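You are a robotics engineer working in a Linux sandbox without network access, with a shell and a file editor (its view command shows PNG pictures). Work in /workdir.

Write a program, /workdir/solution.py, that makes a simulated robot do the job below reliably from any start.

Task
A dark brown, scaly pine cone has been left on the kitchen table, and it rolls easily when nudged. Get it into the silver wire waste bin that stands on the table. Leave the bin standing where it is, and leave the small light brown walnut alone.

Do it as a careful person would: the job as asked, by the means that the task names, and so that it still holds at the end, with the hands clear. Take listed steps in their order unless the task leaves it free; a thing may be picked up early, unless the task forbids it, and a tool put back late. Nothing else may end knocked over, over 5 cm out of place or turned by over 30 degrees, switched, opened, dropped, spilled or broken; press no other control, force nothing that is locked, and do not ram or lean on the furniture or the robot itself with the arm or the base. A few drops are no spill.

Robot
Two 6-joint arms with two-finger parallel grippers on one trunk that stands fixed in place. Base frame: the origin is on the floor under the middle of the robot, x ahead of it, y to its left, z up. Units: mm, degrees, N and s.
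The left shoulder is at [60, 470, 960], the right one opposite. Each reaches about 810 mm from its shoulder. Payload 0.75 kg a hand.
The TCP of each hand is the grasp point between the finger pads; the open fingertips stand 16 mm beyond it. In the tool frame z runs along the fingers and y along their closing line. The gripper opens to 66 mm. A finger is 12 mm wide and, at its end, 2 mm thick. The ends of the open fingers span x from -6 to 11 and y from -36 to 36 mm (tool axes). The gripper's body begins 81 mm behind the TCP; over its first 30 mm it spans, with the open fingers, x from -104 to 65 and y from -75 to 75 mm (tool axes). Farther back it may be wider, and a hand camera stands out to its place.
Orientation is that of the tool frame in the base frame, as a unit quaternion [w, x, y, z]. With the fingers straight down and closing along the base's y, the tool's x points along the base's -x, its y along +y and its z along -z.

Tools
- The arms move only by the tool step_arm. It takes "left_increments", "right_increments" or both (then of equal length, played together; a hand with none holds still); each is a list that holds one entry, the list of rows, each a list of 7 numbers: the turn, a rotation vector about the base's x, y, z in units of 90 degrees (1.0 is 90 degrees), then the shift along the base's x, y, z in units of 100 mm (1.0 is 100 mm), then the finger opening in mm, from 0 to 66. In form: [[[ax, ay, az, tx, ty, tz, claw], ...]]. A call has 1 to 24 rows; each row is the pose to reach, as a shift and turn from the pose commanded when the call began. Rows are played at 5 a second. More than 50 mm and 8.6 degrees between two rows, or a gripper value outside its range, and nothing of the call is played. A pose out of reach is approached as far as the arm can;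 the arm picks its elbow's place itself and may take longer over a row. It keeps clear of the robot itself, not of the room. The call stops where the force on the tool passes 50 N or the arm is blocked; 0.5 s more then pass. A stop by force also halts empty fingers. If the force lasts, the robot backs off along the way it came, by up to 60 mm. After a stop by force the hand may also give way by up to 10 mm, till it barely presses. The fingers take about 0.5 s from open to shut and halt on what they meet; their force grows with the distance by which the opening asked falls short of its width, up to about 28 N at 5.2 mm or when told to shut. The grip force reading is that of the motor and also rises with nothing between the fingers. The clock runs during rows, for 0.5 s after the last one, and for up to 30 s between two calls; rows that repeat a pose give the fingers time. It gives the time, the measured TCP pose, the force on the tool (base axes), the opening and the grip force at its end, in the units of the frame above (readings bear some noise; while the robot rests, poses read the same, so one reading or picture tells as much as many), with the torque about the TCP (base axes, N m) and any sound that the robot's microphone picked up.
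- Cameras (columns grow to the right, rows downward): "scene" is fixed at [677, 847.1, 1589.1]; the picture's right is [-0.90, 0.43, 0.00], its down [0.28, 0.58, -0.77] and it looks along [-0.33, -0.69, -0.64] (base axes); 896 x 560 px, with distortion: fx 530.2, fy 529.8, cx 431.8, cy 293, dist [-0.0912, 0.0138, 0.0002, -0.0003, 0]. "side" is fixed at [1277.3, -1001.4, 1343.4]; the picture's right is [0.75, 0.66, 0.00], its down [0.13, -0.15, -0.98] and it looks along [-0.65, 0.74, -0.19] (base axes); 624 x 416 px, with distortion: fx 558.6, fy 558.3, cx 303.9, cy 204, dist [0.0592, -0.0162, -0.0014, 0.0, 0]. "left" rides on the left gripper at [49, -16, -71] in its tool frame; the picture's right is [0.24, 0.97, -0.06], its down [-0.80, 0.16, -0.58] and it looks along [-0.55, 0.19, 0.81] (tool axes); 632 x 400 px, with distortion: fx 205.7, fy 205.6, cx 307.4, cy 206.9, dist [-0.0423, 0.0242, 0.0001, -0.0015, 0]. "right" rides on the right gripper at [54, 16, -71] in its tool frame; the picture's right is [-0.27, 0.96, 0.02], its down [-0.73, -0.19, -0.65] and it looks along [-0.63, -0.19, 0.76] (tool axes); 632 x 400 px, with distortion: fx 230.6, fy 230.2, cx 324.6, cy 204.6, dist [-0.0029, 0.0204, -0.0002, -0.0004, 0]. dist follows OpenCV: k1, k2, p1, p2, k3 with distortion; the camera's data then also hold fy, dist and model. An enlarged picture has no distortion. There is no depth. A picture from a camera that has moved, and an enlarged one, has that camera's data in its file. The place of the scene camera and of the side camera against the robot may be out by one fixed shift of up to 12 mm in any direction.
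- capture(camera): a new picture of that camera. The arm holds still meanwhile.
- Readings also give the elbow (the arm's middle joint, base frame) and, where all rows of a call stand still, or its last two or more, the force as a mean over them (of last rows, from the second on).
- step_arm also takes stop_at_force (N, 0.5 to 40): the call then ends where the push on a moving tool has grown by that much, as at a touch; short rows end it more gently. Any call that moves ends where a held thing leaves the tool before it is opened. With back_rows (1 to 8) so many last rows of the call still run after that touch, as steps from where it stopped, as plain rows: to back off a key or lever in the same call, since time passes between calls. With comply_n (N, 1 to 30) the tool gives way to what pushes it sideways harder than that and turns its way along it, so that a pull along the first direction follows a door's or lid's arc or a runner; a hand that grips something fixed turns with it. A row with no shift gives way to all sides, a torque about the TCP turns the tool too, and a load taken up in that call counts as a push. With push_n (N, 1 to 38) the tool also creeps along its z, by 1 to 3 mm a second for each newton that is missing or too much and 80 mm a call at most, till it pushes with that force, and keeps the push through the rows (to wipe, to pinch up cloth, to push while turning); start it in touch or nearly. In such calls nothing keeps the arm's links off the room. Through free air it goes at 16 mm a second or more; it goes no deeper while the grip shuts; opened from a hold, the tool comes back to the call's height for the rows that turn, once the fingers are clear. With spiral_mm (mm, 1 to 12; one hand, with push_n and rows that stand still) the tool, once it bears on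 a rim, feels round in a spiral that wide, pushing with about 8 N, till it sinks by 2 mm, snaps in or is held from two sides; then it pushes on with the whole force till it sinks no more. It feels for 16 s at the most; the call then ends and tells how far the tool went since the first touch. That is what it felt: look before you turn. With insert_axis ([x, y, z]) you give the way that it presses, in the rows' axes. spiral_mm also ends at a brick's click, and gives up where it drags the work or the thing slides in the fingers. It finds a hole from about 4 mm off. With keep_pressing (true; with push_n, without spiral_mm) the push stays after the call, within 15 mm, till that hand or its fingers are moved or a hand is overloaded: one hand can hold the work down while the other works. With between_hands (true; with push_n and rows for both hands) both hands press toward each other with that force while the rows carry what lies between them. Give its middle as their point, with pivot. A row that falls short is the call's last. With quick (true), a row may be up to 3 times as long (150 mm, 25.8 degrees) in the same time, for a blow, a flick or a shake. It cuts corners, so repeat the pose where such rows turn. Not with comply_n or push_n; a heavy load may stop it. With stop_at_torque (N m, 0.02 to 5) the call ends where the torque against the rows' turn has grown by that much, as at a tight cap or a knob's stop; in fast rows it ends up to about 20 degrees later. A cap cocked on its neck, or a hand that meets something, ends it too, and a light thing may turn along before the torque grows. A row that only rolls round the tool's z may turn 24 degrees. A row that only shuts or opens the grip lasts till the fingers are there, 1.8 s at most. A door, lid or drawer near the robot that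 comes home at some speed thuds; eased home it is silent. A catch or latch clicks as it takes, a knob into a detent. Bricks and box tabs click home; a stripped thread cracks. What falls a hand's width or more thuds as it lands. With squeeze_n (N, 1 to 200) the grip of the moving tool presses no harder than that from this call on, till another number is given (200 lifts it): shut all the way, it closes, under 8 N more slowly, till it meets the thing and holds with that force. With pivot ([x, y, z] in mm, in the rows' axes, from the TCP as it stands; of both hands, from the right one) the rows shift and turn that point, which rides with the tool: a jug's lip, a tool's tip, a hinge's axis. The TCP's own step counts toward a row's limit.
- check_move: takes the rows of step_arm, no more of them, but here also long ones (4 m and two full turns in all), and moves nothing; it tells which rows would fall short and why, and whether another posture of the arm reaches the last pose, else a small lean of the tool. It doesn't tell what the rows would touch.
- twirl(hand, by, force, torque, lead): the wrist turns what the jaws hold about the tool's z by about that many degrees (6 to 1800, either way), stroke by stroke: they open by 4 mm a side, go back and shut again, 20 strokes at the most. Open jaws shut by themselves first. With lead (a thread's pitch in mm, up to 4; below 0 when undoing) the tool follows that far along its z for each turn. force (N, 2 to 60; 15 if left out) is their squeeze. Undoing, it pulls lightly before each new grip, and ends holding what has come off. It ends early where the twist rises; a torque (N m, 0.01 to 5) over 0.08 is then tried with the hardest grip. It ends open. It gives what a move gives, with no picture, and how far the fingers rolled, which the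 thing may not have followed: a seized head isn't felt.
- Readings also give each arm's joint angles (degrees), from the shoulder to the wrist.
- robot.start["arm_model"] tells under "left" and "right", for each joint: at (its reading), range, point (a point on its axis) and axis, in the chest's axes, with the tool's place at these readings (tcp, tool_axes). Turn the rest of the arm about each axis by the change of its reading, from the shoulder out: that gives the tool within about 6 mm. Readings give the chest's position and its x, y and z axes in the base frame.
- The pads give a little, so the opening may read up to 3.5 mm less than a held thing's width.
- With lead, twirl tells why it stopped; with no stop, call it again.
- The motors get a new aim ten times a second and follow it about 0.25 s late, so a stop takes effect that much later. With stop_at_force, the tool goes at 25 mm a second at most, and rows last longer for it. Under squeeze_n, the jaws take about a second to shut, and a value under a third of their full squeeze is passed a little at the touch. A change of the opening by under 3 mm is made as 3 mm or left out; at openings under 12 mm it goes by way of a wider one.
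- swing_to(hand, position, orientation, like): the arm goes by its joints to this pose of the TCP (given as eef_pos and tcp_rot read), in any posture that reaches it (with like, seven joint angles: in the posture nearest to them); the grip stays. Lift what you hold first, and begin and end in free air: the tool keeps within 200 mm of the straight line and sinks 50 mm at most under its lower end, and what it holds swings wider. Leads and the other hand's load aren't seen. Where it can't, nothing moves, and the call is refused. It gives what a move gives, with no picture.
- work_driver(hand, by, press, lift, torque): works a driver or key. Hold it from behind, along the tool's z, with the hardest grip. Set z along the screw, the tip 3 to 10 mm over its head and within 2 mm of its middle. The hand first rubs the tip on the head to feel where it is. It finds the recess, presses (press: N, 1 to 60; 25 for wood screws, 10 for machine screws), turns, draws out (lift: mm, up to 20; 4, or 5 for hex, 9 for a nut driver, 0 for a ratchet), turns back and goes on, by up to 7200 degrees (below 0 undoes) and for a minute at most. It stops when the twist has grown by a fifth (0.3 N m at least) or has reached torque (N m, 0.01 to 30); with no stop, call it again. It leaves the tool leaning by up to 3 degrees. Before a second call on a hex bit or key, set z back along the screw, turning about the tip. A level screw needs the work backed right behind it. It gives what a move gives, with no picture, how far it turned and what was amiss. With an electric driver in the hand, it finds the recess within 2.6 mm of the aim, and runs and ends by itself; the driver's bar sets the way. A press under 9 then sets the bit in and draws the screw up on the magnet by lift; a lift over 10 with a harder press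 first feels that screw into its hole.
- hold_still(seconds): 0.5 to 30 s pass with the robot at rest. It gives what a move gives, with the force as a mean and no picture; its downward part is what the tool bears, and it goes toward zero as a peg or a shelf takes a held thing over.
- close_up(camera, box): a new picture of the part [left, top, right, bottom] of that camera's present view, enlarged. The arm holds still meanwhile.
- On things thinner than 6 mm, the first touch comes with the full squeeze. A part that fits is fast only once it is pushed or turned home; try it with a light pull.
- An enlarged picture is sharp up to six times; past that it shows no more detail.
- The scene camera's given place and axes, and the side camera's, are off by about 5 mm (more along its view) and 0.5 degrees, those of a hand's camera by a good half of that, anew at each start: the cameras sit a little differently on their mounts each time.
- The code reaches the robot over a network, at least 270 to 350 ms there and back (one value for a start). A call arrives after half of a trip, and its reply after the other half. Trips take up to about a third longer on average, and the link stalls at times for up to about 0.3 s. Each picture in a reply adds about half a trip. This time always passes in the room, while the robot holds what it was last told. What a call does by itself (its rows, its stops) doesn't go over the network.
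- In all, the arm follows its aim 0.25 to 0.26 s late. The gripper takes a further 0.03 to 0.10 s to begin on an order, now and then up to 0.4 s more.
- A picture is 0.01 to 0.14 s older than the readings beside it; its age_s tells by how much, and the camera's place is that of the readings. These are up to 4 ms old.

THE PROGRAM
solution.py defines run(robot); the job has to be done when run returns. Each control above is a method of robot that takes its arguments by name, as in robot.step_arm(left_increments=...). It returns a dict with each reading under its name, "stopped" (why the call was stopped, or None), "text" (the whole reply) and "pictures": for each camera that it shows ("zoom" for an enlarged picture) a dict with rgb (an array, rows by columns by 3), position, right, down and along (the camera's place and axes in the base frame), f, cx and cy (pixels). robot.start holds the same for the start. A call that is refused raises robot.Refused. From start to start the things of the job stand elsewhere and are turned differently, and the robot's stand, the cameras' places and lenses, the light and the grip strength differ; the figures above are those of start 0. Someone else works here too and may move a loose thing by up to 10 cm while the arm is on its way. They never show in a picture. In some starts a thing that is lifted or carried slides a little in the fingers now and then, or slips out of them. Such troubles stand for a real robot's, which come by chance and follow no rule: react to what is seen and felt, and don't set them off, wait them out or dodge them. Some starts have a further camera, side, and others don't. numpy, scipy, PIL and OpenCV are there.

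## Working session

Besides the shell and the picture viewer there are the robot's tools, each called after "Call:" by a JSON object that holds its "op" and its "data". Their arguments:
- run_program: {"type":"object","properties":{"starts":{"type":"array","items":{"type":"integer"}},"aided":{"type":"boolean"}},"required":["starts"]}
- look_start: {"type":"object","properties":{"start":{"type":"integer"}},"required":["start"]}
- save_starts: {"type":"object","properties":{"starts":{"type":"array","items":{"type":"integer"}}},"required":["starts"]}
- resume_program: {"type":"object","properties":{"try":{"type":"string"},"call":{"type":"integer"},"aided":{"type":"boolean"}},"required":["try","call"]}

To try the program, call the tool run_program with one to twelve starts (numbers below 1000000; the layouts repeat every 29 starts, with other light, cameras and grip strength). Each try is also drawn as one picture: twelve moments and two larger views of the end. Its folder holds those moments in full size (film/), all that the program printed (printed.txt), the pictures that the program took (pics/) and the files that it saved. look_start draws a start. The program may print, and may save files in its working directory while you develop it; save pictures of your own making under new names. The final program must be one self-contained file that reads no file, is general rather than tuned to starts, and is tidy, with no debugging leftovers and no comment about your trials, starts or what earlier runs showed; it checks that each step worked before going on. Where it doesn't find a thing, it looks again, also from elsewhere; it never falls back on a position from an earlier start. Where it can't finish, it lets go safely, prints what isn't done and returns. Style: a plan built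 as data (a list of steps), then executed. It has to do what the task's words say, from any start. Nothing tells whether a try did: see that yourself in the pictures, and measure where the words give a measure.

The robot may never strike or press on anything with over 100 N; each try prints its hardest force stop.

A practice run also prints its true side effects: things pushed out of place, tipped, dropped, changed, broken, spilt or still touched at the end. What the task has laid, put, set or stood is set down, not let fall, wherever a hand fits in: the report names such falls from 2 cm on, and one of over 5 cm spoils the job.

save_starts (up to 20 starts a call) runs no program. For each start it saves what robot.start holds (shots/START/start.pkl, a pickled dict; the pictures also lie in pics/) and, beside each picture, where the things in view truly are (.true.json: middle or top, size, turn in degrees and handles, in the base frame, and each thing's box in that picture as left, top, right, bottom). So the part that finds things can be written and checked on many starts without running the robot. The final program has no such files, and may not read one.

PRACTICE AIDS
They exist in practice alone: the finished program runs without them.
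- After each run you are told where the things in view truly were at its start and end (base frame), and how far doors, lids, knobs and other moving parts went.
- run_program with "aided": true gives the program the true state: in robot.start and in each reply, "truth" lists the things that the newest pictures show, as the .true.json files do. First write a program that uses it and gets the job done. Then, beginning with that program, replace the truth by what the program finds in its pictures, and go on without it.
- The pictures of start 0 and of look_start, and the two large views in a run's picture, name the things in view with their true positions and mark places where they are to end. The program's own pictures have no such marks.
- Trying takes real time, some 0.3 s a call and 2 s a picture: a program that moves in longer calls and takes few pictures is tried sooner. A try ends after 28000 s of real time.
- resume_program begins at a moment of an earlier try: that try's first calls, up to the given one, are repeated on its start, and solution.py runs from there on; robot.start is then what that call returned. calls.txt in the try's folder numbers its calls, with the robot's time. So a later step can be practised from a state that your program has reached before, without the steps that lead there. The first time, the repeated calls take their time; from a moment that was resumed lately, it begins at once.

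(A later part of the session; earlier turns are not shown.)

```bash
cd /workdir/dev && cat p2.py
```

```text
# ---------------------------------------------------------------------------------------- arms

SHOULDERS = {"left": np.array([60.0, 470.0, 960.0]), "right": np.array([60.0, -470.0, 960.0])}
UPPER_ARM, FOREARM, HAND_LENGTH = 305.9, 300.0, 199.7
OPEN, SHUT = 66.0, 0.0
# The hand as balls (x, y, z, radius) in the tool frame; the last one is the room for the cone.
HAND_BALLS = np.array([(x, side * y, z, radius) for side in (-1, 1) for x, y, z, radius in
                       [(4, 35, 10, 7), (3, 42, -8, 13), (0, 50, -32, 18), (0, 56, -60, 22), (0, 55, -96, 27)]]
                      + [(0, 0, -100, 32), (-82, 0, -107, 37), (50, 0, -86, 30), (0, 0, -145, 38), (0, 0, -195, 38),
                         (4, 0, -3, 36)], float)
LINK_RADIUS = 34.0


class Setback(Exception):
    """A step did not work out; the job goes on from a fresh look."""


class Pose(NamedTuple):
    position: np.ndarray
    rotation: Rotation

    @property
    def forward(self):
        return self.rotation.apply(UP)

    @property
    def wrist(self):
        return self.position - HAND_LENGTH * self.forward

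    def to_base(self, points):
        return self.position + self.rotation.apply(points)

    def to_tool(self, points):
        return self.rotation.inv().apply(points - self.position)

    def shifted(self, by):
        return Pose(self.position + by, self.rotation)

    def placing(self, tool_point, point):
        """The pose with the same rotation that has `tool_point` at `point`."""
        return Pose(point - self.rotation.apply(tool_point), self.rotation)

    def swung(self, rotation):
        """The pose with the same wrist and another rotation."""
        return Pose(self.wrist + rotation.apply(HAND_LENGTH * UP), rotation)


class Posture(NamedTuple):
    """How a hand is held: its fingers lean by `tilt` from straight down, `yaw` away from outward."""
    tilt: float
    yaw: float = 0.0
    roll: float = 0.0


class Arm:
    """One arm: its geometry, its latest readings, and moves to absolute poses."""

    def __init__(self, robot, side):
        self.robot, self.side, self.shoulder = robot, side, SHOULDERS[side]
        self.readings = robot.start
        self.commanded = self.pose
        self.opening = OPEN
        self.camera_shift = None
        self.way_out = []               # poses that lead out of a tight place, in order

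    @property
    def pose(self):
        w, x, y, z = self.readings[f"{self.side}_tcp_rot"]
        return Pose(np.array(self.readings[f"{self.side}_eef_pos"], float), Rotation.from_quat([x, y, z, w]))

    @property
    def width(self):
        return self.readings[f"{self.side}_grip_width"]

    @property
    def holding(self):
        return self.opening == SHUT and self.width > 25

    def distance(self, point):
        return np.linalg.norm((point - self.shoulder)[..., :2], axis=-1)

    def heading(self, point):
        """The turn about the vertical that points the arm at `point`."""
        x, y = (point - self.shoulder)[:2]
        return Rotation.from_rotvec(np.arctan2(y, x) * UP)

    def aimed(self, point, posture, distance=0.0):
        """The pose that has `point` on the middle line of the pads, `distance` ahead of the TCP."""
        angles = [posture.yaw, 180 - posture.tilt, posture.roll]
        rotation = self.heading(point) * Rotation.from_euler("ZYZ", angles, degrees=True)
        return Pose(point - rotation.apply(ahead(distance)), rotation)

    def lookout(self, toward):
        """A pose high over the table with the hand's camera looking down and out."""
        return self.aimed(self.shoulder + self.heading(toward).apply([270, 0, 230]), Posture(0))

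    @property
    def home(self):
        return self.lookout(self.shoulder + [1, 0, 0])

    def elbow(self, pose):
        """Where the elbow is at `pose`; None if that is out of reach or needs the arm nearly straight."""
        line = pose.wrist - self.shoulder
        length = np.linalg.norm(line)
        if not 170 < length < 596:
            return None
        along = (length ** 2 + UPPER_ARM ** 2 - FOREARM ** 2) / (2 * length)
        upward = unit(UP - line * line[2] / length ** 2)
        elbow = self.shoulder + line * along / length + upward * np.sqrt(UPPER_ARM ** 2 - along ** 2)
        return elbow if unit(pose.wrist - elbow) @ pose.forward > np.cos(np.radians(118)) else None

    def balls(self, pose):
        """Centres and radii of balls that cover the arm at `pose`; None if it can't be there."""
        elbow = self.elbow(pose)
        if elbow is None:
            return None
        links = np.vstack([np.linspace(self.shoulder, elbow, 7)[2:], np.linspace(elbow, pose.wrist, 9)[1:-1]])
        return np.vstack([links, pose.to_base(HAND_BALLS[:, :3])]), np.r_[[LINK_RADIUS] * len(links), HAND_BALLS[:, 3]]

    def between(self, start, end, shares):
        """Poses on the way between two poses, with the wrist sweeping round the shoulder."""
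        headings = [self.heading(pose.wrist) for pose in (start, end)]
        wrists = [h.inv().apply(pose.wrist - self.shoulder) for h, pose in zip(headings, (start, end))]
        turns = [h.inv() * pose.rotation for h, pose in zip(headings, (start, end))]
        heading, turn = [a * Rotation.from_rotvec(np.outer(shares, (a.inv() * b).as_rotvec())) for a, b in (headings, turns)]
        wrist = self.shoulder + heading.apply(wrists[0] + np.outer(shares, wrists[1] - wrists[0]))
        return [Pose(w + rotation.apply(HAND_LENGTH * UP), rotation) for w, rotation in zip(wrist, heading * turn)]

    def path(self, start, end, step):
        """Poses from `start` (left out) to `end`, about `step` mm and at most 7 degrees apart."""
        marks = self.between(start, end, np.linspace(0, 1, 9))
        worst = max(max(np.linalg.norm(b.position - a.position) / step,
                        np.degrees((b.rotation * a.rotation.inv()).magnitude()) / 7) for a, b in zip(marks, marks[1:]))
        return self.between(start, end, np.linspace(0, 1, int(8 * worst) + 2)[1:]) if worst > 1e-4 else []

    def play(self, poses, **options):
        """Run poses as the rows of one call; tells why it was stopped, or None."""
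        rows = [np.r_[(pose.rotation * self.commanded.rotation.inv()).as_rotvec(degrees=True) / 90,
                      (pose.position - self.commanded.position) / 100, self.opening].tolist() for pose in poses]
        self.readings = self.robot.step_arm(**{f"{self.side}_increments": [rows]}, **options)
        cut_short = self.readings["stopped"] or "out of reach" in self.readings["text"]
        self.commanded = self.pose if cut_short else poses[-1]
        return self.readings["stopped"]

    def move(self, *goals, step=35.0):
        was_holding = self.holding
        poses = [pose for a, b in zip((self.commanded, *goals), goals) for pose in self.path(a, b, step)]
        for first in range(0, len(poses), 24):
            stopped = self.play(poses[first:first + 24])
            if was_holding and not self.holding:
                raise Setback("the cone slipped out of the fingers")
            if stopped:
                raise Setback(f"the {self.side} arm was stopped: {stopped}")

    def creep(self, tool_point, goal, tolerance):
        """Bring a point of the tool to a nearby goal in spite of joint friction; gives the miss in tool axes.

        Where it can, it swings the hand about the wrist, which sticks far less than the shoulder.
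        """
        sideways = self.heading(self.commanded.wrist).apply([0, 1, 0])
        for _ in range(12):
            miss = self.pose.to_tool(goal) - tool_point
            if (np.abs(miss) < tolerance).all():
                break
            shift = self.pose.rotation.apply(np.where(np.abs(miss) < 0.7 * np.array(tolerance), 0, miss))
            lever = np.cross(sideways, self.pose.to_base(tool_point) - self.pose.wrist)
            angle = np.clip(shift @ lever / (lever @ lever), -0.11, 0.11)
            swung = self.commanded.swung(Rotation.from_rotvec(angle * sideways) * self.commanded.rotation)
            self.move(swung.shifted(shift - angle * lever), step=6)
            if np.linalg.norm(self.commanded.position - self.pose.position) > 25:
                break
        return self.pose.to_tool(goal) - tool_point

    def grip(self, opening, **options):
        self.opening = opening
        self.play([self.commanded] * 2, **options)

    def back_out(self):
        way_out, self.way_out = self.way_out, []
        self.move(*way_out, step=12)

    def look(self):
        """A picture from the open hand's camera, with the camera's place corrected against the fingers."""
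        self.readings = self.robot.hold_still(seconds=0.5)
        view = View(self.robot.capture(camera=self.side)["pictures"][self.side])
        if self.camera_shift is None:
            self.camera_shift = camera_error(view, *self.pose)
        if self.camera_shift is not None:
            view.position += self.pose.rotation.apply(self.camera_shift)
        view.hidden = finger_mask(view, *self.pose)
        return view


def ahead(distance):
    """A point on the middle line of the pads, in the tool frame."""
    return np.array([4.0, 0.0, distance])
```

```bash
cd /workdir/dev && cat p3.py
```

```text
# ------------------------------------------------------------------------- choosing safe poses

PLATFORM = np.array([(-210.0, -595.0, 775.0), (185.0, 595.0, 833.0)])       # the plate that bears the arms
WALNUT_RADIUS = 22.0
AMPLE_GAP, SAFE_GAP, LEAST_GAP = 45.0, 25.0, 12.0                           # between the arm and the bin
SAG = 25.0                              # a rising hand comes to rest about this far below its command
FINGERTIP_LEAD = 16.0                   # how far the fingertips stand beyond the TCP
HOVER = 150.0                           # the cone's distance from the TCP at the first close look
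# The cone is wider than the gap between the fingertips, so they pass beside its widest ring
# and then swing in under it: (how far back, how far aside) from the grasp.
DETOUR = [(35, 20), (17, 22), (0, 18), (0, 0)]


def awkwardness(posture):
    tilt, yaw, roll = np.abs(posture)
    return tilt + 3 * max(tilt - 35, 0) + 0.6 * yaw + 0.2 * roll + (40 if yaw or roll else 0)


POSTURES = sorted((Posture(*angles) for angles in product(range(-20, 51, 5), range(-90, 91, 30), range(-135, 136, 15))
                   if angles[0] >= 10 or angles[1] == 0), key=awkwardness)


def detour(cone, rotation):
    """Where the cone's centre is in the tool frame, stage by stage, until the fingertips stand just over the table."""
    side = 1 if rotation.apply([1, 0, 0])[2] < -0.22 else -1
    return [ahead(FINGERTIP_LEAD + 12 - cone.ring_height + back) + [side * aside, 0, 0] for back, aside in DETOUR]


class Grasp(NamedTuple):
    cost: float
    posture: Posture


@dataclass
class Scene:
    """What is known about the table and the things on it."""
    table: float = USUAL_TABLE_HEIGHT
    bin: Bin = None
    cone: Cone = None
    walnut: np.ndarray = None

    def gap(self, arm, pose, with_cone=True):
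        """The arm's distance from the bin; minus infinity if the pose is out of reach or too near anything else."""
        balls = arm.balls(pose)
        if balls is None:
            return -np.inf
        centres, radii = (part[:None if with_cone else -1] for part in balls)
        room = [centres[:, 2] - self.table - 2, np.linalg.norm(centres - np.clip(centres, *PLATFORM), axis=1) - 6]
        if self.walnut is not None:
            room.append(np.linalg.norm(centres - self.walnut, axis=1) - WALNUT_RADIUS - 6)
        return (self.bin.wall_distance(centres) - radii).min() if (np.array(room) > radii).all() else -np.inf

    def gap_along(self, arm, start, end):
        return min(self.gap(arm, pose) for pose in arm.path(start, end, 25) or [end])

    def way_up(self, arm, pose):
        """A pose over `pose` from which the arm can swing freely above the bin, and the gap on the way there."""
        wanted = min(self.gap(arm, pose), AMPLE_GAP) - 2
        heading = arm.heading(pose.wrist)
        best = arm.lookout(pose.wrist), -np.inf
        for back, lean in sorted(product(range(0, 271, 30), range(0, 46, 15)), key=sum):
            high = Pose(pose.position - heading.apply([back, 0, 0]),
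                        Rotation.from_rotvec(heading.apply([0, -lean, 0]), degrees=True) * pose.rotation)
            lowest = (high.to_base(HAND_BALLS[:, :3])[:, 2] - HAND_BALLS[:, 3]).min()
            high = high.shifted(max(self.bin.top + AMPLE_GAP + SAG - lowest, 0) * UP)
            if high.forward[2] < -0.15 and self.gap(arm, high) > best[1]:
                best = max(best, (high, self.gap_along(arm, pose, high)), key=lambda way: way[1])
                if best[1] > wanted:
                    break
        return best

    def grasp_cost(self, arm, posture, limit=np.inf):
        """How unattractive it is to take the cone in this posture; infinite if unsafe or over `limit`."""
        def cost(gap):
            return awkwardness(posture) + 2.5 * max(AMPLE_GAP - gap, 0) if gap >= LEAST_GAP else np.inf

        hover = arm.aimed(self.cone.centre, posture, HOVER)
        if abs(hover.rotation.apply([0, 1, 0]) @ self.cone.axis) > 0.14:
            return np.inf
        poses = [hover.placing(point, self.cone.centre)
                 for point in [ahead(HOVER), ahead(HOVER / 2), *detour(self.cone, hover.rotation)]]
        if arm.elbow(poses[-1].shifted(arm.heading(hover.wrist).apply([15, 0, 0]))) is None:
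            return np.inf
        gap = min(self.gap(arm, pose, with_cone=False) for pose in poses)
        return cost(min(gap, self.way_up(arm, hover)[1])) if cost(gap) < limit else np.inf

    def best_grasp(self, arm, limit=np.inf):
        """The best way for this arm to take the cone, or None."""
        best = None
        for posture in POSTURES:
            if awkwardness(posture) >= limit:
                break
            cost = self.grasp_cost(arm, posture, limit)
            if cost < limit:
                best, limit = Grasp(cost, posture), cost
        return best

    def release_pose(self, arm, least_gap):
        """The lowest pose that has the cone well inside the bin's mouth, with the hand leaning so it can slide out."""
        outward = arm.heading(self.bin.foot).apply([1, 0, 0])
        offsets = sorted(np.linspace(-1, 1, 11) * (self.bin.radius - 66), key=abs)
        for height in np.arange(self.table + 40, self.bin.top + 110, 10):
            for tilt, offset in product(range(45, 76, 10), offsets):
                pose = arm.aimed(np.r_[self.bin.foot[:2], height] + offset * outward, Posture(tilt))
                if self.gap(arm, pose) >= least_gap and self.way_up(arm, pose)[1] >= least_gap - 2:
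                    return pose
        return None

    def resting_place(self, view, giver, posture, taker):
        """A free place well inside the cloth where `giver` can set the cone down for `taker`, or None."""
        spots = places(self.table + self.cone.ring_height, 30)
        surround = np.c_[circle(16) * 110, np.full(16, -self.cone.ring_height)]
        free = sample(view.cloth, view.project(spots[:, None] + surround)).min(1) > 0
        free &= spots[:, 0] > PLATFORM[1, 0] + 130
        free &= np.linalg.norm(spots - self.bin.foot, axis=1) > self.bin.radius + 90
        if self.walnut is not None:
            free &= np.linalg.norm(spots - self.walnut, axis=1) > 120
        effort = np.maximum(taker.distance(spots), 540) + 0.3 * giver.distance(spots)
        for spot in spots[free][np.argsort(effort[free])]:
            then = replace(self, cone=replace(self.cone, centre=spot, axis=giver.aimed(spot, posture).forward * -1))
            if then.grasp_cost(giver, posture) < awkwardness(posture) + 20:
                if replace(then, cone=replace(then.cone, axis=UP)).best_grasp(taker, limit=40):
                    return spot
        return None


# ----------------------------------------------------------------------------------- the steps

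class Job:
    """The robot, what it knows so far, and the steps that plans are made of."""

    def __init__(self, robot):
        self.robot = robot
        self.arms = [Arm(robot, side) for side in SHOULDERS]
        self.scene = Scene()
        self.camera_shift = None        # puts the scene camera in agreement with the arms
        self.overview = None            # its latest picture
        self.posture = None             # in which the cone is taken
        self.outlines = []              # the first and the latest outline of the cone on the way down
        self.fit = None

    def other(self, arm):
        return next(other for other in self.arms if other is not arm)

    @property
    def least_gap(self):
        return AMPLE_GAP if self.camera_shift is None else SAFE_GAP

    def fixed_view(self, camera="scene"):
        view = View(self.robot.capture(camera=camera)["pictures"][camera])
        if camera == "scene":
            view.position += 0 if self.camera_shift is None else self.camera_shift
            self.overview = view
        return view

    def views(self):
        """Pictures of the table: from the fixed cameras, then from the empty hands as they turn about."""
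        yield self.overview
        if "side" in self.robot.start["pictures"]:
            yield self.fixed_view("side")
        middle = np.array([450.0, 0.0, 0.0]) if self.scene.bin is None else self.scene.bin.foot
        free = sorted((arm for arm in self.arms if not arm.holding), key=lambda arm: arm.distance(middle))
        for arm in free:
            for toward in [middle] + [arm.shoulder * [1, across, 1] + [330, 0, 0] for across in (0, 0.7, 1.4)]:
                arm.move(arm.lookout(toward))
                yield arm.look()
                yield self.fixed_view()
            arm.move(arm.home)

    def travel(self, arm, goal):
        """Go to `goal` by way of the free air over the bin, unless it is close by."""
        near = np.linalg.norm(goal.position - arm.commanded.position) < 130
        if near and self.scene.gap_along(arm, arm.commanded, goal) >= SAFE_GAP:
            arm.move(goal, step=25)
        else:
            arm.move(self.scene.way_up(arm, arm.commanded)[0], self.scene.way_up(arm, goal)[0], goal)

    def track_bin(self):
        """Look at the bin again; tells whether it has been moved."""
        before = self.scene.bin
        seen, support = spot_bin(self.fixed_view(), self.scene.table, before.foot, 120)
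        if support >= BIN_SUPPORT and abs(seen.radius - before.radius) < 5:
            self.scene.bin = seen
        return np.linalg.norm(self.scene.bin.foot - before.foot) > 10

    def clear_hand(self, arm):
        """Take the hand up into free air; an empty one opens and goes home."""
        arm.back_out()
        if self.scene.bin is not None:
            arm.move(self.scene.way_up(arm, arm.commanded)[0], step=25)
        if not arm.holding:
            if arm.opening != OPEN:
                arm.grip(OPEN)
            arm.move(arm.home)

    def find_bin(self):
        self.fixed_view()
        for view in self.views():
            seen, support = spot_bin(view, self.scene.table)
            if support >= BIN_SUPPORT:
                self.scene.bin = seen
                return
        raise Setback("the bin is not to be seen")

    def find_cone(self):
        scene = self.scene
        if any(arm.holding for arm in self.arms):
            return
        for view in self.views():
            place = spot_cone(view, scene.table)
            if place is not None:
                if scene.cone is None or np.linalg.norm(place - scene.cone.centre) > 20:
                    scene.cone = Cone(place)
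                self.note_walnut(view)
                return
        scene.cone = None
        raise Setback("the cone is not to be seen on the table")

    def note_walnut(self, view):
        place = spot_walnut(view, self.scene.table, self.scene.cone.centre)
        self.scene.walnut = self.scene.walnut if place is None else place

    def hover_over_cone(self, arm):
        """Hold the open hand a little way from the cone, following it if it is not where it was."""
        scene, in_sight = self.scene, False
        for _ in range(6):
            grasp = scene.best_grasp(arm)
            if grasp is None:
                raise Setback(f"the {arm.side} hand cannot get at the cone")
            if in_sight and scene.grasp_cost(arm, self.posture) < grasp.cost + 25:
                return
            self.posture, in_sight = grasp.posture, False
            hover = arm.aimed(scene.cone.centre, self.posture, HOVER)
            if np.linalg.norm(hover.position - arm.commanded.position) > 130:
                self.travel(arm, scene.way_up(arm, hover)[0])
                if self.track_bin():
                    continue
            self.travel(arm, hover)
            self.track_bin()
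            in_sight = self.examine_cone(arm)
        raise Setback("the hand gets no steady sight of the cone")

    def examine_cone(self, arm):
        """See from the hand where the cone is and how it lies; tells whether it is well in front of the hand."""
        scene, view = self.scene, arm.look()
        place = spot_cone(view, scene.table, scene.cone.centre, 160, least=0.45)
        if place is None:
            raise Setback("the cone is no longer where it was")
        offset = np.linalg.norm(place - scene.cone.centre)
        scene.cone, self.outlines = Cone(place), [trace_cone(view, place)]
        self.note_walnut(view)
        if offset > 35 or len(self.outlines[0].normals) < 24:
            return False
        self.fit = recognise_cone(self.outlines[0], place)
        scene.cone = replace(self.fit.cone, centre=place)
        return True

    def close_in(self, arm):
        """Go toward the cone in stages, measuring its place and size more exactly at each."""
        for distance, tolerance in (90, (4, 2, 7)), (55, (3, 1, 5)), (42, (3, 0.6, 5)):
            before, (cone, skew, _) = arm.pose.position, self.fit
            arm.creep(ahead(distance), self.fit.goal(arm.pose, ahead(distance)), tolerance)
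            moved = arm.pose.position - before
            expected = replace(cone, centre=cone.centre + moved - skew.apply(moved), axis=self.scene.cone.axis)
            self.outlines[1:] = [trace_cone(arm.look(), expected.centre)]
            if len(self.outlines[1].normals) < 16:
                raise Setback("the hand has lost sight of the cone")
            self.fit = fit = fit_cone(self.outlines, expected)
            if fit.misfit > 1.3 or fit.skew.magnitude() > 0.17 or not 26 < fit.cone.radius < 38:
                raise Setback("the cone has moved under the hand")
        self.calibrate(self.fit.cone)

    def calibrate(self, cone):
        """Take the table's height and the scene camera's error from the cone as the hand measured it."""
        scene = self.scene
        scene.cone, scene.table = cone, cone.centre[2] - cone.ring_height
        seen = spot_cone(self.overview, scene.table, cone.centre, 42, least=0.7)
        if seen is not None:
            error = (cone.centre - seen) * [1, 1, 0]
            self.camera_shift = error + (0 if self.camera_shift is None else self.camera_shift)
            scene.bin.foot += error
        scene.bin.foot[2] = scene.table

    def straddle_cone(self, arm):
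        """Bring the open fingers to both sides of the cone's widest ring without touching it."""
        start = arm.pose
        for point in detour(self.fit.cone, arm.aimed(self.fit.cone.centre, self.posture).rotation):
            arm.way_out.insert(0, arm.commanded)
            if np.linalg.norm(arm.creep(point, self.fit.goal(start, point), (3, 0.5, 3.5))) > 8:
                raise Setback("the fingers did not get round the cone")

    def grip_cone(self, arm):
        arm.grip(SHUT, squeeze_n=18)
        if arm.width < 2 * self.scene.cone.radius - 14:
            arm.grip(OPEN)
            raise Setback("the fingers did not close on the cone's widest part")

    def lift_cone(self, arm):
        lifted = arm.commanded.shifted(55 * UP)
        arm.way_out = []
        arm.move(lifted, step=10)
        arm.move(self.scene.way_up(arm, lifted)[0], step=25)

    def set_cone_down(self, arm, taker):
        """Stand the cone on the table as it stood before, within reach of `taker`, and let go."""
        scene = self.scene
        spot = scene.resting_place(self.overview, arm, self.posture, taker)
        if spot is None:
            raise Setback("there is no free place to set the cone down")
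        pose = arm.aimed(spot, self.posture)
        *stages, held = detour(scene.cone, pose.rotation)
        pose = pose.placing(held, spot)
        self.travel(arm, pose.shifted(55 * UP))
        arm.creep(held, spot + 14 * UP, (5, 5, 5))
        heights = [np.inf, np.inf, arm.pose.position[2]]
        while heights[-3] - heights[-1] > 2.0 and heights[-1] > pose.position[2] - 9:
            arm.move(arm.commanded.shifted(-2.5 * UP))
            heights.append(arm.pose.position[2])
        arm.grip(OPEN)
        centre = arm.pose.to_base(held)
        for point in stages[::-1]:
            arm.creep(point, centre, (3, 1, 4))
        arm.way_out = [arm.commanded.shifted(-70 * pose.forward)]
        scene.cone = Cone(spot)

    def carry_to_bin(self, arm):
        """Hold the cone over the bin, following the bin if it is not where it was."""
        for _ in range(4):
            self.travel(arm, self.scene.way_up(arm, self.release_pose(arm))[0])
            if not self.track_bin():
                return
        raise Setback("the bin does not stay in one place")

    def release_pose(self, arm):
        pose = self.scene.release_pose(arm, self.least_gap)
        if pose is None:
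            raise Setback(f"the {arm.side} hand cannot reach into the bin")
        return pose

    def lower_into_bin(self, arm):
        pose = self.release_pose(arm)
        entry = self.scene.way_up(arm, pose)[0]
        arm.move(entry)
        arm.way_out = [entry]
        arm.move(pose, step=12)
        if np.linalg.norm((arm.pose.position - self.scene.bin.foot)[:2]) > self.scene.bin.radius - 48:
            raise Setback("the cone is not well inside the bin's mouth")

    def let_cone_go(self, arm):
        """Open the fingers, then shut them again to feel that they are empty."""
        for _ in range(3):
            arm.grip(OPEN)
            arm.grip(SHUT, squeeze_n=8)
            if not arm.holding:
                return
        raise Setback("the cone sticks between the fingers")


# ----------------------------------------------------------------------------------- the plans

ATTEMPTS = 6


class Step(NamedTuple):
    action: Callable
    arguments: tuple = ()


def survey_plan(job):
    """Get the hands out of the way and see where things are."""
    return [Step(job.clear_hand, (arm,)) for arm in job.arms] + [Step(job.find_bin), Step(job.find_cone)]


def pick_up_plan(job, arm):
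    actions = job.hover_over_cone, job.close_in, job.straddle_cone, job.grip_cone, job.lift_cone
    return [Step(job.clear_hand, (job.other(arm),))] + [Step(action, (arm,)) for action in actions]


def delivery_plan(job):
    """Take the cone to the bin with one arm, or pass it across the table if no arm reaches both."""
    scene = job.scene
    releases = {arm: scene.release_pose(arm, SAFE_GAP) for arm in job.arms}
    efforts = {arm: 100 if pose is None else 0.05 * (pose.position[2] - scene.table) for arm, pose in releases.items()}
    if all(pose is None for pose in releases.values()):
        raise Setback("no hand reaches into the bin")
    arm = next((arm for arm in job.arms if arm.holding), None)
    steps = []
    if arm is None:
        costs = {arm: grasp.cost + efforts[arm] for arm in job.arms if (grasp := scene.best_grasp(arm))}
        if not costs:
            raise Setback("no hand can get at the cone")
        arm = min(costs, key=costs.get)
        steps += pick_up_plan(job, arm)
    if releases[arm] is None:
        giver, arm = arm, job.other(arm)
        steps += [Step(job.set_cone_down, (giver, arm))] + pick_up_plan(job, arm)
    return steps + [Step(action, (arm,)) for action in (job.carry_to_bin, job.lower_into_bin, job.let_cone_go)]


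def retreat_plan(job):
    """Set down what is still held and take the hands away."""
    return ([Step(job.set_cone_down, (arm, arm)) for arm in job.arms if arm.holding]
            + [Step(job.clear_hand, (arm,)) for arm in job.arms])


def execute(job, planner):
    """Make a plan and run its steps until one fails; tells whether all of them worked."""
    try:
        for step in planner(job):
            step.action(*step.arguments)
    except (Setback, job.robot.Refused) as setback:
        print(f"Setback: {setback}.")
        return False
    return True


def run(robot):
    job = Job(robot)
    for attempts_left in range(ATTEMPTS, -1, -1):
        if not execute(job, survey_plan):
            continue
        if job.scene.bin.holds(job.scene.cone.centre):
            print("Done: the pine cone lies in the bin.")
            return
        if attempts_left:
            execute(job, delivery_plan)
    execute(job, retreat_plan)
    print("Not done: the pine cone has not been seen in the bin.")
```

```bash
cd /workdir/dev && cat xlog.py summ.py ed.py pics.py common.py; ls ../runs | tail -20
```

```text
import time as _t
LOG=open('log.txt','w')
np.set_printoptions(precision=1,suppress=True,linewidth=200)
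def log(*a): print(*a,file=LOG,flush=True)
def _wrap(name):
    f=getattr(Job,name)
    def g(self,*a):
        t=_t.process_time()
        try: r=f(self,*a)
        except Exception as e:
            log('!!',name,repr(e));raise
        o=[name,'%.1fs'%(_t.process_time()-t)];s=self.scene
        if a and isinstance(a[0],Arm):
            A=a[0];o+=[A.side,'t=%.0f'%A.readings['time'],A.pose.position,'miss',A.heading(A.pose.position).inv().apply(A.pose.position-A.commanded.position),'w',A.width,A.readings.get('heard') or '']
        if name in('find_bin','track_bin','calibrate'): o+=[s.bin.foot,'R%.1f'%s.bin.radius,r,self.camera_shift]
        if name in('find_cone','hover_over_cone','calibrate') and s.cone: o+=['cone',s.cone.centre,s.cone.axis,'wal',s.walnut,self.posture]
        log(*o);return r
    setattr(Job,name,g)
for n in 'track_bin clear_hand find_bin find_cone hover_over_cone close_in calibrate straddle_cone grip_cone lift_cone set_cone_down carry_to_bin lower_into_bin let_cone_go'.split(): _wrap(n)
_fit=fit_cone
def fit_cone(o,g):
    r=_fit(o,g)
    if len(o)>1: log('   fit n%d m%.2f R%.1f sl%.2f'%(len(o[-1].normals),r.misfit,r.cone.radius,r.cone.slimness),r.cone.centre,r.cone.axis,r.skew.as_rotvec(degrees=True))
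    else: LOG.write(' m%.2f'%r.misfit)
    return r
_sb=spot_bin
def spot_bin(*a):
    r=_sb(*a);LOG.write(' [bin %.3f] '%r[1]);return r
_bl=spot_blob
def spot_blob(*a):
    r=_bl(*a);LOG.write(' [blob%d %.2f] '%(a[3],r[1]));return r
_cr=Arm.creep
def _creep(self,*a):
    t=self.readings['time'];m=_cr(self,*a)
    log('   creep %.0fs'%(self.readings['time']-t),a[0],'miss',m,'tilt %.1f'%np.degrees(np.arccos(-self.pose.forward[2])));return m
Arm.creep=_creep
_gr=Arm.grip
def _grip(self,o,**k):
    _gr(self,o,**k);log('   grip',o,self.width,self.readings.get('heard') or '')
Arm.grip=_grip
import sys,glob,re
for d in sorted(glob.glob(f'/workdir/runs/{sys.argv[1]}*')):
    s=open(d+'/log.txt').read()
    w=[m[0][:2]+m[1] for m in re.findall(r'(grip_cone|lift_cone|carry_to_bin|lower_into_bin) .* w ([\d.]+)',s)]
    R=[m for m in re.findall(r'fit (n\d+ m[\d.]+ R[\d.]+).*\n.*calibrate',s)]
    po=[','.join(m) for m in re.findall(r'calibrate.*tilt=(-?\d+), yaw=(-?\d+), roll=(-?\d+)',s)]
    last=re.findall(r'blob25 ([\d.-]+)',s.strip().split('\n')[-1])
    b=min(map(float,re.findall(r'\[bin ([\d.]+)',s)))
    print(d.split('start')[1],po,R,' '.join(w),'final',last,'minbin',b)
def sub(path,start,end,new):
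    s=open(path).read(); i=s.index(start); j=s.index(end,i+1) if end else len(s)
    open(path,'w').write(s[:i]+new+s[j:])
def rep(path,old,new):
    s=open(path).read(); assert s.count(old)==1,(s.count(old),old); open(path,'w').write(s.replace(old,new))
import sys
from common import *
run=glob.glob(f'/workdir/runs/{sys.argv[1]}*')[0]
pat=sys.argv[2] if len(sys.argv)>2 else ''
cols=int(sys.argv[3]) if len(sys.argv)>3 else 3
w=int(sys.argv[4]) if len(sys.argv)>4 else 560
import re
fs=[f for f in sorted(glob.glob(run+'/pics/*.png')+glob.glob(run+'/dbg*.png')) if re.search(pat,os.path.basename(f)) and not os.path.basename(f).startswith('000')]
ims=[]
for f in fs:
    im=cv2.imread(f)[...,::-1].copy(); cv2.putText(im,os.path.basename(f)[:-4],(5,22),0,0.7,(255,0,255),2); ims.append(im)
sheet(ims,cols,'/workdir/dev/v.png',(w,int(w*0.64)))
print(len(fs))
import pickle, json, glob, os, numpy as np, cv2
def load(i):
    d=pickle.load(open(f'/workdir/shots/{i}/start.pkl','rb'))
    T={}
    for f in glob.glob(f'/workdir/shots/{i}/pics/*.true.json'):
        for t in json.load(open(f))['things']:
            T.setdefault(t['name'],dict(t,boxes={}))['boxes'][os.path.basename(f)[4:-10]]=t.get('box')
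    return d,T
def starts():
    return sorted(int(os.path.basename(p)) for p in glob.glob('/workdir/shots/*'))
def sheet(ims,cols,path,size=None):
    if size is None: size=(max(i.shape[1] for i in ims),max(i.shape[0] for i in ims))
    w,h=size; rows=(len(ims)+cols-1)//cols
    S=np.zeros((rows*h,cols*w,3),np.uint8)
    for k,im in enumerate(ims):
        s=min(w/im.shape[1],h/im.shape[0])
        r=cv2.resize(im,None,fx=s,fy=s,interpolation=cv2.INTER_AREA if s<1 else cv2.INTER_CUBIC)[:h,:w]
        S[k//cols*h:k//cols*h+r.shape[0],k%cols*w:k%cols*w+r.shape[1]]=r
    cv2.imwrite(path,S[...,::-1])
from scipy.spatial.transform import Rotation as Ro
np.set_printoptions(precision=2,suppress=True,linewidth=200)
class Cam:
    def __init__(s,p):
        s.pos=np.array(p['position'],float); s.R=Ro.from_matrix(np.array([p['right'],p['down'],p['along']])).as_matrix()
        s.K=np.array([[p['f'],0,p['cx']],[0,p.get('fy',p['f']),p['cy']],[0,0,1.]]); s.d=np.array(p.get('dist',[0]*5),float); s.rgb=p.get('rgb')
    def proj(s,P):
        q=(np.atleast_2d(P)-s.pos)@s.R.T
        return cv2.projectPoints(q,np.zeros(3),np.zeros(3),s.K,s.d)[0][:,0]
    def ray(s,uv):
        n=cv2.undistortPoints(np.array(uv,float).reshape(-1,1,2),s.K,s.d)[:,0]
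        return np.c_[n,np.ones(len(n))]@s.R
def loadpic(f):
    p=json.load(open(f[:-4]+'.json')); p['rgb']=cv2.imread(f)[...,::-1].copy(); return p
010_start17
010_start2
010_start23
010_start27
010_start28
010_start5
011_start17
012_start17
013_start59
013_start63
013_start64
013_start67
013_start69
013_start71
013_start73
013_start77
013_start78
013_start81
013_start85
013_start86
```

```bash
cd /workdir/runs && cat 013_start63/log.txt | cut -c1-220; echo ------; cat 013_start85/log.txt | cut -c1-220
```

```text
clear_hand 0.0s left t=2 [ 338.4  471.9 1187.6] miss [ 4.4  1.9 -2.4] w 66.0 
clear_hand 0.0s right t=4 [ 331.  -470.6 1187.4] miss [-3.  -0.6 -2.6] w 66.0 
 [bin 0.251] find_bin 4.6s [488.2 211.1 750. ] R131.0 None None
 [blob25 1.00]  [blob13 0.16] find_cone 0.0s cone [408. -42. 782.] [0. 0. 1.] wal None None
clear_hand 0.0s left t=2 [ 338.4  471.9 1187.6] miss [ 4.4  1.9 -2.4] w 66.0 
 [bin 0.249] track_bin 2.1s [488.3 211.  750. ] R131.0 False None
 [bin 0.251] track_bin 2.2s [488.2 211.1 750. ] R131.0 False None
 [blob25 1.00]  [blob13 0.14]  m0.53 m0.47 m0.44 m0.50 m1.06 m0.95 m0.54hover_over_cone 4.6s right t=21 [391.4 -59.2 930.9] miss [-1.7  2.   0.5] w 66.0  cone [418. -30. 782.] [-0.  0.  1.] wal None Posture(tilt=10, yaw=
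   creep 4s [ 4.  0. 90.] miss [-2.5  0.  -1.1] tilt 13.7
   fit n48 m0.44 R29.2 sl1.10 [412.4 -29.7 781.5] [-0.  0.  1.] [-0.9 -2.  -0.5]
   creep 3s [ 4.  0. 55.] miss [1.  0.3 1.1] tilt 13.7
   fit n48 m0.45 R29.3 sl1.12 [412.1 -29.3 780.8] [-0. -0.  1.] [-0.8 -2.1 -0.5]
   creep 3s [ 4.  0. 42.] miss [ 1.  -0.3 -2.8] tilt 13.9
   fit n48 m0.45 R29.5 sl1.13 [411.9 -28.4 779.2] [-0. -0.  1.] [-0.9 -2.1 -0.5]
 [blob25 1.00] calibrate 0.0s [494.2 223.1 746.9] R131.0 None [ 6. 12.  0.] cone [411.9 -28.4 779.2] [-0. -0.  1.] wal None Posture(tilt=10, yaw=0, roll=0)
close_in 0.3s right t=35 [408.4 -32.4 820. ] miss [-5.1  0.  -8. ] w 66.0 
   creep 2s [-16.    0.   30.7] miss [1.4 0.2 3.5] tilt 9.1
   creep 2s [-18.    0.   12.7] miss [-2.2  0.4  0.7] tilt 7.5
   creep 2s [-14.    0.   -4.3] miss [-0.5  0.   0.1] tilt 8.5
   creep 4s [ 4.   0.  -4.3] miss [ 0.7 -0.   0.4] tilt 13.9
straddle_cone 0.0s right t=44 [413.7 -23.3 776.5] miss [-6.2  2.6 -5.6] w 66.0 
   grip 0.0 52.4 
grip_cone 0.0s right t=46 [415.1 -23.2 776.8] miss [-5.3  1.6 -5.3] w 52.4 
lift_cone 0.0s right t=51 [ 419.7  -17.6 1121.1] miss [ 2.   1.5 -9.5] w 52.4 
!! carry_to_bin Setback('the right hand cannot reach into the bin')
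clear_hand 0.0s left t=2 [ 338.4  471.9 1187.6] miss [ 4.4  1.9 -2.4] w 66.0 
clear_hand 0.0s right t=51 [ 419.7  -17.6 1121.1] miss [ 2.   1.5 -9.5] w 52.4 
 [bin 0.250] find_bin 4.6s [493.1 225.5 746.9] R131.4 None [ 6. 12.  0.]
find_cone 0.0s cone [411.9 -28.4 779.2] [-0. -0.  1.] wal None Posture(tilt=10, yaw=0, roll=0)
   creep 6s [ 4.   0.  -4.3] miss [-4.7 -0.8 -5.4] tilt 8.2
   grip 66.0 66.0 
   creep 2s [-14.    0.   -4.3] miss [ 2.   0.1 -0.4] tilt 3.6
   creep 2s [-18.    0.   12.7] miss [ 0.6 -0.5 -2.9] tilt 2.5
   creep 2s [-16.    0.   30.7] miss [-5.3 -0.6 -3.7] tilt 1.8
set_cone_down 0.1s right t=74 [316.1 -21.4 814.6] miss [ -8.7   1.5 -25.1] w 66.0 
clear_hand 0.0s right t=83 [ 339.9 -469.1 1187.1] miss [ 5.9  0.9 -2.9] w 66.0 
 [bin 0.250] track_bin 2.2s [493.  225.6 746.9] R131.3 False [ 6. 12.  0.]
 [bin 0.247] track_bin 2.4s [493.  225.6 746.9] R131.3 False [ 6. 12.  0.]
 [blob25 0.69]  [blob13 0.99]  [bin 0.248] track_bin 2.3s [493.  225.6 746.9] R131.3 False [ 6. 12.  0.]
 [blob25 1.00]  [blob13 1.00]  m1.12 m1.06 m1.35 m1.35 m0.54 m0.53 m0.55 [bin 0.247] track_bin 2.3s [492.9 225.6 746.9] R131.2 False [ 6. 12.  0.]
 [blob25 0.95]  [blob13 1.00]  m0.73 m0.83 m1.22 m1.23 m0.48 m0.46 m0.48hover_over_cone 9.6s left t=110 [282.1 -53.3 924.9] miss [-4.6  1.6 -3.7] w 66.0  cone [296.  -63.  778.9] [-0.6 -0.8 -0.3] wal [ 546.  -264.2  762.
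   creep 4s [ 4.  0. 90.] miss [2.7 0.  4.6] tilt 6.1
   fit n48 m0.43 R29.4 sl1.06 [290.5 -66.9 775.5] [-0.5 -0.8 -0.3] [ 2.1 -3.1  0.5]
   creep 6s [ 4.  0. 55.] miss [ 2.  -0.3 -2. ] tilt 6.1
   fit n48 m0.42 R29.3 sl1.06 [289.4 -67.6 775.8] [-0.5 -0.8 -0.3] [ 2.  -3.   0.4]
   creep 2s [ 4.  0. 42.] miss [1.8 0.5 3. ] tilt 5.9
   fit n48 m0.43 R29.4 sl1.05 [288.7 -68.1 775.6] [-0.5 -0.8 -0.3] [ 2.2 -3.2  0.4]
 [blob25 0.93] calibrate 0.0s [498.9 228.6 746. ] R131.2 None [12. 15.  0.] cone [288.7 -68.1 775.6] [-0.5 -0.8 -0.3] wal [ 546.  -264.2  762.9] Posture(tilt=5, yaw=0, roll=60)
close_in 0.2s left t=126 [283.6 -67.8 820.7] miss [-4.7  0.3  1.4] w 66.0 
   creep 7s [-16.    0.   33.3] miss [-1.5  0.2 -1.5] tilt 2.9
   creep 6s [-18.    0.   15.3] miss [ 1.6  0.3 -1.2] tilt 3.0
   creep 4s [-14.    0.   -1.7] miss [0.6 0.  0.2] tilt 3.7
   creep 2s [ 4.   0.  -1.7] miss [ 0.  -0.3 -0.8] tilt 6.1
straddle_cone 0.0s left t=146 [284.  -73.5 773.6] miss [-7.7  0.1 -3.6] w 66.0 
   grip 0.0 54.2 
grip_cone 0.0s left t=147 [283.8 -75.  773.3] miss [-6.4 -0.7 -3.9] w 54.2 
lift_cone 0.0s left t=153 [ 286.7  -85.1 1099.9] miss [  4.1  -1.8 -29.8] w 54.2 
 [bin 0.235] track_bin 2.3s [498.5 229.3 746. ] R131.4 False [12. 15.  0.]
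carry_to_bin 2.4s left t=157 [ 548.4  199.7 1114.3] miss [  2.3  -1.5 -17.3] w 54.2 
lower_into_bin 0.1s left t=165 [544.  205.2 943.1] miss [-3.7  0.8  4.3] w 54.2 
   grip 66.0 66.0 thud
   grip 0.0 0.0 
let_cone_go 0.0s left t=172 [543.6 203.9 942.2] miss [-3.4 -0.6  3.4] w 0.0 
   grip 66.0 65.7 
clear_hand 0.0s left t=181 [ 338.4  470.  1183.6] miss [ 4.4  0.  -6.4] w 65.7 
clear_hand 0.0s right t=83 [ 339.9 -469.1 1187.1] miss [ 5.9  0.9 -2.9] w 66.0 
 [bin 0.243] find_bin 5.1s [499.2 229.  746. ] R131.5 None [12. 15.  0.]
 [blob25 0.62]  [blob13 0.12] find_cone 0.0s cone [552. 210. 778.] [0. 0. 1.] wal [ 546.  -264.2  762.9] Posture(tilt=5, yaw=0, roll=60)
------
clear_hand 0.0s left t=1 [ 332.1  469.  1188. ] miss [-1.9 -1.  -2. ] w 66.0 
clear_hand 0.0s right t=2 [ 331.6 -468.8 1189.3] miss [-2.4  1.2 -0.7] w 66.0 
 [bin 0.246] find_bin 5.2s [599.7 262.5 750. ] R131.5 None None
 [blob25 1.00]  [blob13 1.00] find_cone 0.0s cone [534. -42. 782.] [0. 0. 1.] wal [ 630.7 -195.3  766. ] None
clear_hand 0.0s right t=2 [ 331.6 -468.8 1189.3] miss [-2.4  1.2 -0.7] w 66.0 
 [bin 0.240] track_bin 2.2s [599.8 262.6 750. ] R131.5 False None
 [bin 0.244] track_bin 2.3s [599.8 262.5 750. ] R131.5 False None
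 [blob25 0.96]  [blob13 0.65]  m0.52 m0.91 m0.91 m1.41 m1.41 m0.86 m0.87 [bin 0.243] track_bin 2.2s [599.8 262.6 750. ] R131.5 False None
 [blob25 0.94]  [blob13 0.22]  m0.54 m0.61 m0.63 m0.61 m0.62 m0.74 m0.81hover_over_cone 7.6s left t=28 [466.   22.2 880.9] miss [-1.9 -0.2 -0.6] w 66.0  cone [532.9 -54.3 782. ] [0. 0. 1.] wal [ 641.2 -204.   766. ] Post
   creep 5s [ 4.  0. 90.] miss [-2.  -1.1 -1.4] tilt 49.4
   fit n29 m0.60 R31.4 sl1.04 [537.4 -55.8 779.7] [0.1 0.  1. ] [ 0.7  1.6 -0.7]
   creep 2s [ 4.  0. 55.] miss [0.9 0.3 0. ] tilt 50.4
   fit n31 m0.74 R31.5 sl1.01 [537.4 -55.8 780.5] [ 0.1 -0.   1. ] [ 0.8  1.4 -0.5]
   creep 2s [ 4.  0. 42.] miss [0.9 0.1 0.1] tilt 50.4
   fit n36 m1.20 R36.7 sl0.67 [559.1 -72.1 763. ] [-0.4 -0.1  0.9] [ 0.5  2.4 -1.4]
 [blob25 1.00] calibrate 0.0s [626.8 223.6 736.2] R131.5 None [ 27. -39.   0.] cone [559.1 -72.1 763. ] [-0.4 -0.1  0.9] wal [ 641.2 -204.   766. ] Posture(tilt=50, yaw=0, roll=0)
close_in 0.2s left t=42 [517.9 -34.3 811.3] miss [-4.4  0.1 -6.6] w 66.0 
   creep 4s [24.   0.  36.2] miss [ 1.7 -0.1  0.1] tilt 57.6
   creep 2s [26.   0.  18.2] miss [-0.3 -0.1  0.8] tilt 58.2
   creep 11s [22.   0.   1.2] miss [-0.4  0.5 -1. ] tilt 58.1
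   creep 15s [4.  0.  1.2] miss [ 2.4 -1.   6.8] tilt 51.3
straddle_cone 0.1s left t=74 [561.3 -68.8 775. ] miss [0. 0. 0.] w 65.8 
   grip 0.0 48.2 
   grip 66.0 65.8 
!! grip_cone Setback("the fingers did not close on the cone's widest part")
clear_hand 0.0s left t=88 [ 334.2  474.2 1165.5] miss [  0.3   4.2 -24.5] w 66.0 
clear_hand 0.0s right t=2 [ 331.6 -468.8 1189.3] miss [-2.4  1.2 -0.7] w 66.0 
 [bin 0.244] find_bin 6.2s [625.5 235.5 736.2] R133.2 None [ 27. -39.   0.]
 [blob25 0.95]  [blob13 1.00] find_cone 0.0s cone [ 555.6 -142.8  768.2] [0. 0. 1.] wal [ 642.3 -199.5  752.2] Posture(tilt=50, yaw=0, roll=0)
clear_hand 0.0s left t=88 [ 334.2  474.2 1165.5] miss [  0.3   4.2 -24.5] w 66.0 
 [bin 0.239] track_bin 2.6s [625.6 235.4 736.2] R133.3 False [ 27. -39.   0.]
 [bin 0.244] track_bin 2.5s [625.5 235.5 736.2] R133.3 False [ 27. -39.   0.]
 [blob25 0.94]  [blob13 1.00]  [bin 0.242] track_bin 2.4s [625.5 235.5 736.2] R133.3 False [ 27. -39.   0.]
 [blob25 0.94]  [blob13 0.62]  m1.13 m1.81 m1.10 m1.10 m0.90 m0.53 m0.52 [bin 0.243] track_bin 2.3s [625.6 235.3 736.2] R133.3 False [ 27. -39.   0.]
 [blob25 0.95]  [blob13 1.00]  m1.43 m1.97 m1.03 m1.04 m1.03 m0.53 m0.52hover_over_cone 10.9s right t=122 [ 514.2 -132.4  893.2] miss [ -5.1   1.4 -24.6] w 66.0  cone [ 529.7 -123.6  768.2] [ 0.1 -1.  -0.3] wal [ 629.7 -
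   creep 6s [ 4.  0. 90.] miss [3.2 1.6 5. ] tilt 6.3
   fit n48 m0.52 R29.6 sl1.05 [ 526.4 -129.6  788.4] [ 0.1 -1.  -0.3] [ 0.6 -0.3 -0. ]
   creep 4s [ 4.  0. 55.] miss [-0.5 -0.9 -1.8] tilt 4.9
   fit n48 m0.48 R29.2 sl1.06 [ 525.7 -130.   790.2] [ 0.1 -1.  -0.3] [ 0.1 -0.7  0. ]
   creep 5s [ 4.  0. 42.] miss [ 0.  -0.1 -2.4] tilt 4.8
   fit n48 m0.47 R29.3 sl1.05 [ 525.7 -129.6  789.7] [ 0.1 -1.  -0.2] [-0.1 -0.6 -0. ]
 [blob25 0.98] calibrate 0.0s [589.6 259.3 760.4] R133.3 None [ -9. -15.   0.] cone [ 525.7 -129.6  789.7] [ 0.1 -1.  -0.2] wal [ 629.7 -183.6  752.2] Posture(tilt=5, yaw=0, roll=-60)
close_in 0.3s right t=141 [ 523.1 -128.5  829.8] miss [-4.5  1.7 -4.4] w 66.0 
   creep 12s [-16.    0.   33.7] miss [-0.2  0.4 -0.6] tilt 2.3
   creep 5s [-18.    0.   15.7] miss [-1.1 -0.5 -1. ] tilt 1.7
   creep 2s [-14.    0.   -1.3] miss [-1.2  0.  -0.7] tilt 2.3
   creep 6s [ 4.   0.  -1.3] miss [ 1.5 -0.1 -1.5] tilt 5.1
straddle_cone 0.1s right t=166 [ 524.7 -123.9  787.2] miss [-3.9 -1.1 -5.2] w 66.0 
   grip 0.0 56.6 
grip_cone 0.0s right t=168 [ 524.6 -123.8  787.2] miss [-3.9 -1.  -5.2] w 56.6 
lift_cone 0.0s right t=173 [ 532.2 -115.7 1118.4] miss [  7.    1.  -30.1] w 56.6 
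   creep 2s [ 4.   0.  -1.3] miss [-0.8 -0.   1. ] tilt 4.6
   grip 66.0 66.0 
   creep 5s [-14.    0.   -1.3] miss [-1.8 -0.1 -0.4] tilt 1.8
   creep 3s [-18.    0.   15.7] miss [-2.7 -1.6 -6. ] tilt 1.1
   creep 2s [-16.    0.   33.7] miss [-2.6  1.6 -0.5] tilt 1.7
set_cone_down 0.1s right t=202 [340.5 -17.1 812.3] miss [-10.7  -1.  -26.5] w 66.0 
clear_hand 0.0s right t=212 [ 340.9 -469.1 1186.8] miss [ 6.9  0.9 -3.2] w 66.0 
 [bin 0.246] track_bin 2.3s [591.8 238.6 760.4] R130.2 True [ -9. -15.   0.]
 [bin 0.245] track_bin 2.5s [591.8 238.7 760.4] R130.2 False [ -9. -15.   0.]
 [bin 0.242] track_bin 2.3s [591.8 238.6 760.4] R130.2 False [ -9. -15.   0.]
 [blob25 1.00]  [blob13 0.99]  m0.71 m0.49 m0.81 m1.24 m0.82 m0.48 m0.47hover_over_cone 7.3s left t=230 [321.9   4.3 916.4] miss [-11.7  -5.  -23.3] w 66.0  cone [330.   12.  792.4] [ 0.4 -0.9 -0.3] wal [ 610.  -143.   7
   creep 3s [ 4.  0. 90.] miss [ 2.1 -0.7  4.8] tilt 1.2
   fit n48 m0.44 R31.4 sl1.03 [330.3   9.7 783.2] [ 0.4 -0.9 -0.3] [1.9 0.8 0.5]
   creep 5s [ 4.  0. 55.] miss [-0.7 -0.9  0.7] tilt 1.3
   fit n48 m0.41 R31.3 sl1.02 [331.3  10.  784.6] [ 0.4 -0.9 -0.3] [1.2 1.4 0.2]
   creep 3s [ 4.  0. 42.] miss [-0.7  1.2 -4.1] tilt 1.1
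   fit n48 m0.43 R31.1 sl1.02 [331.7  10.1 785.1] [ 0.4 -0.9 -0.3] [0.9 1.4 0.1]
 [blob25 0.96] calibrate 0.0s [593.3 249.1 753.8] R130.2 None [-7.5 -4.5  0. ] cone [331.7  10.1 785.1] [ 0.4 -0.9 -0.3] wal [ 610.  -143.   776.4] Posture(tilt=0, yaw=0, roll=0)
close_in 0.2s left t=245 [332.4   5.7 822.4] miss [-10.8  -1.9 -23. ] w 66.0 
   creep 3s [-16.    0.   31.7] miss [-2.6 -0.2 -1.2] tilt 6.6
   creep 1s [-18.    0.   13.7] miss [-1.4  0.   2.1] tilt 6.8
   creep 2s [-14.    0.   -3.3] miss [ 0.8 -0.2  1.2] tilt 5.5
   creep 2s [ 4.   0.  -3.3] miss [-3.  -1.3 -1.5] tilt 1.2
straddle_cone 0.0s left t=253 [334.3   9.3 780.3] miss [-12.8  -1.3 -22.1] w 66.0 
   grip 0.0 55.4 
grip_cone 0.0s left t=255 [334.9   7.9 780.4] miss [-11.3  -1.5 -22. ] w 55.4 
lift_cone 0.0s left t=260 [ 339.     0.5 1089.3] miss [ -2.9  -1.8 -46.9] w 55.4 
 [bin 0.229] track_bin 2.5s [592.3 254.3 753.8] R131.1 False [-7.5 -4.5  0. ]
carry_to_bin 2.6s left t=264 [ 634.8  234.  1110.7] miss [-10.1   2.  -26.5] w 55.4 
lower_into_bin 0.1s left t=272 [635.2 238.5 926.2] miss [ -9.2   1.5 -20.5] w 55.4 
   grip 66.0 66.0 
   grip 0.0 0.1 
let_cone_go 0.0s left t=278 [635.  239.4 924.7] miss [ -9.8   2.3 -22. ] w 0.1 
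   grip 66.0 65.9 
clear_hand 0.0s left t=288 [ 334.7  475.8 1167.6] miss [  0.8   5.8 -22.4] w 65.9 
clear_hand 0.0s right t=212 [ 340.9 -469.1 1186.8] miss [ 6.9  0.9 -3.2] w 66.0 
 [bin 0.248] find_bin 5.8s [592.5 254.6 753.8] R131.0 None [-7.5 -4.5  0. ]
 [blob25 0.63]  [blob13 0.99] find_cone 0.0s cone [630.  200.  785.8] [0. 0. 1.] wal [ 610.  -172.5  769.8] Posture(tilt=0, yaw=0, roll=0)
```

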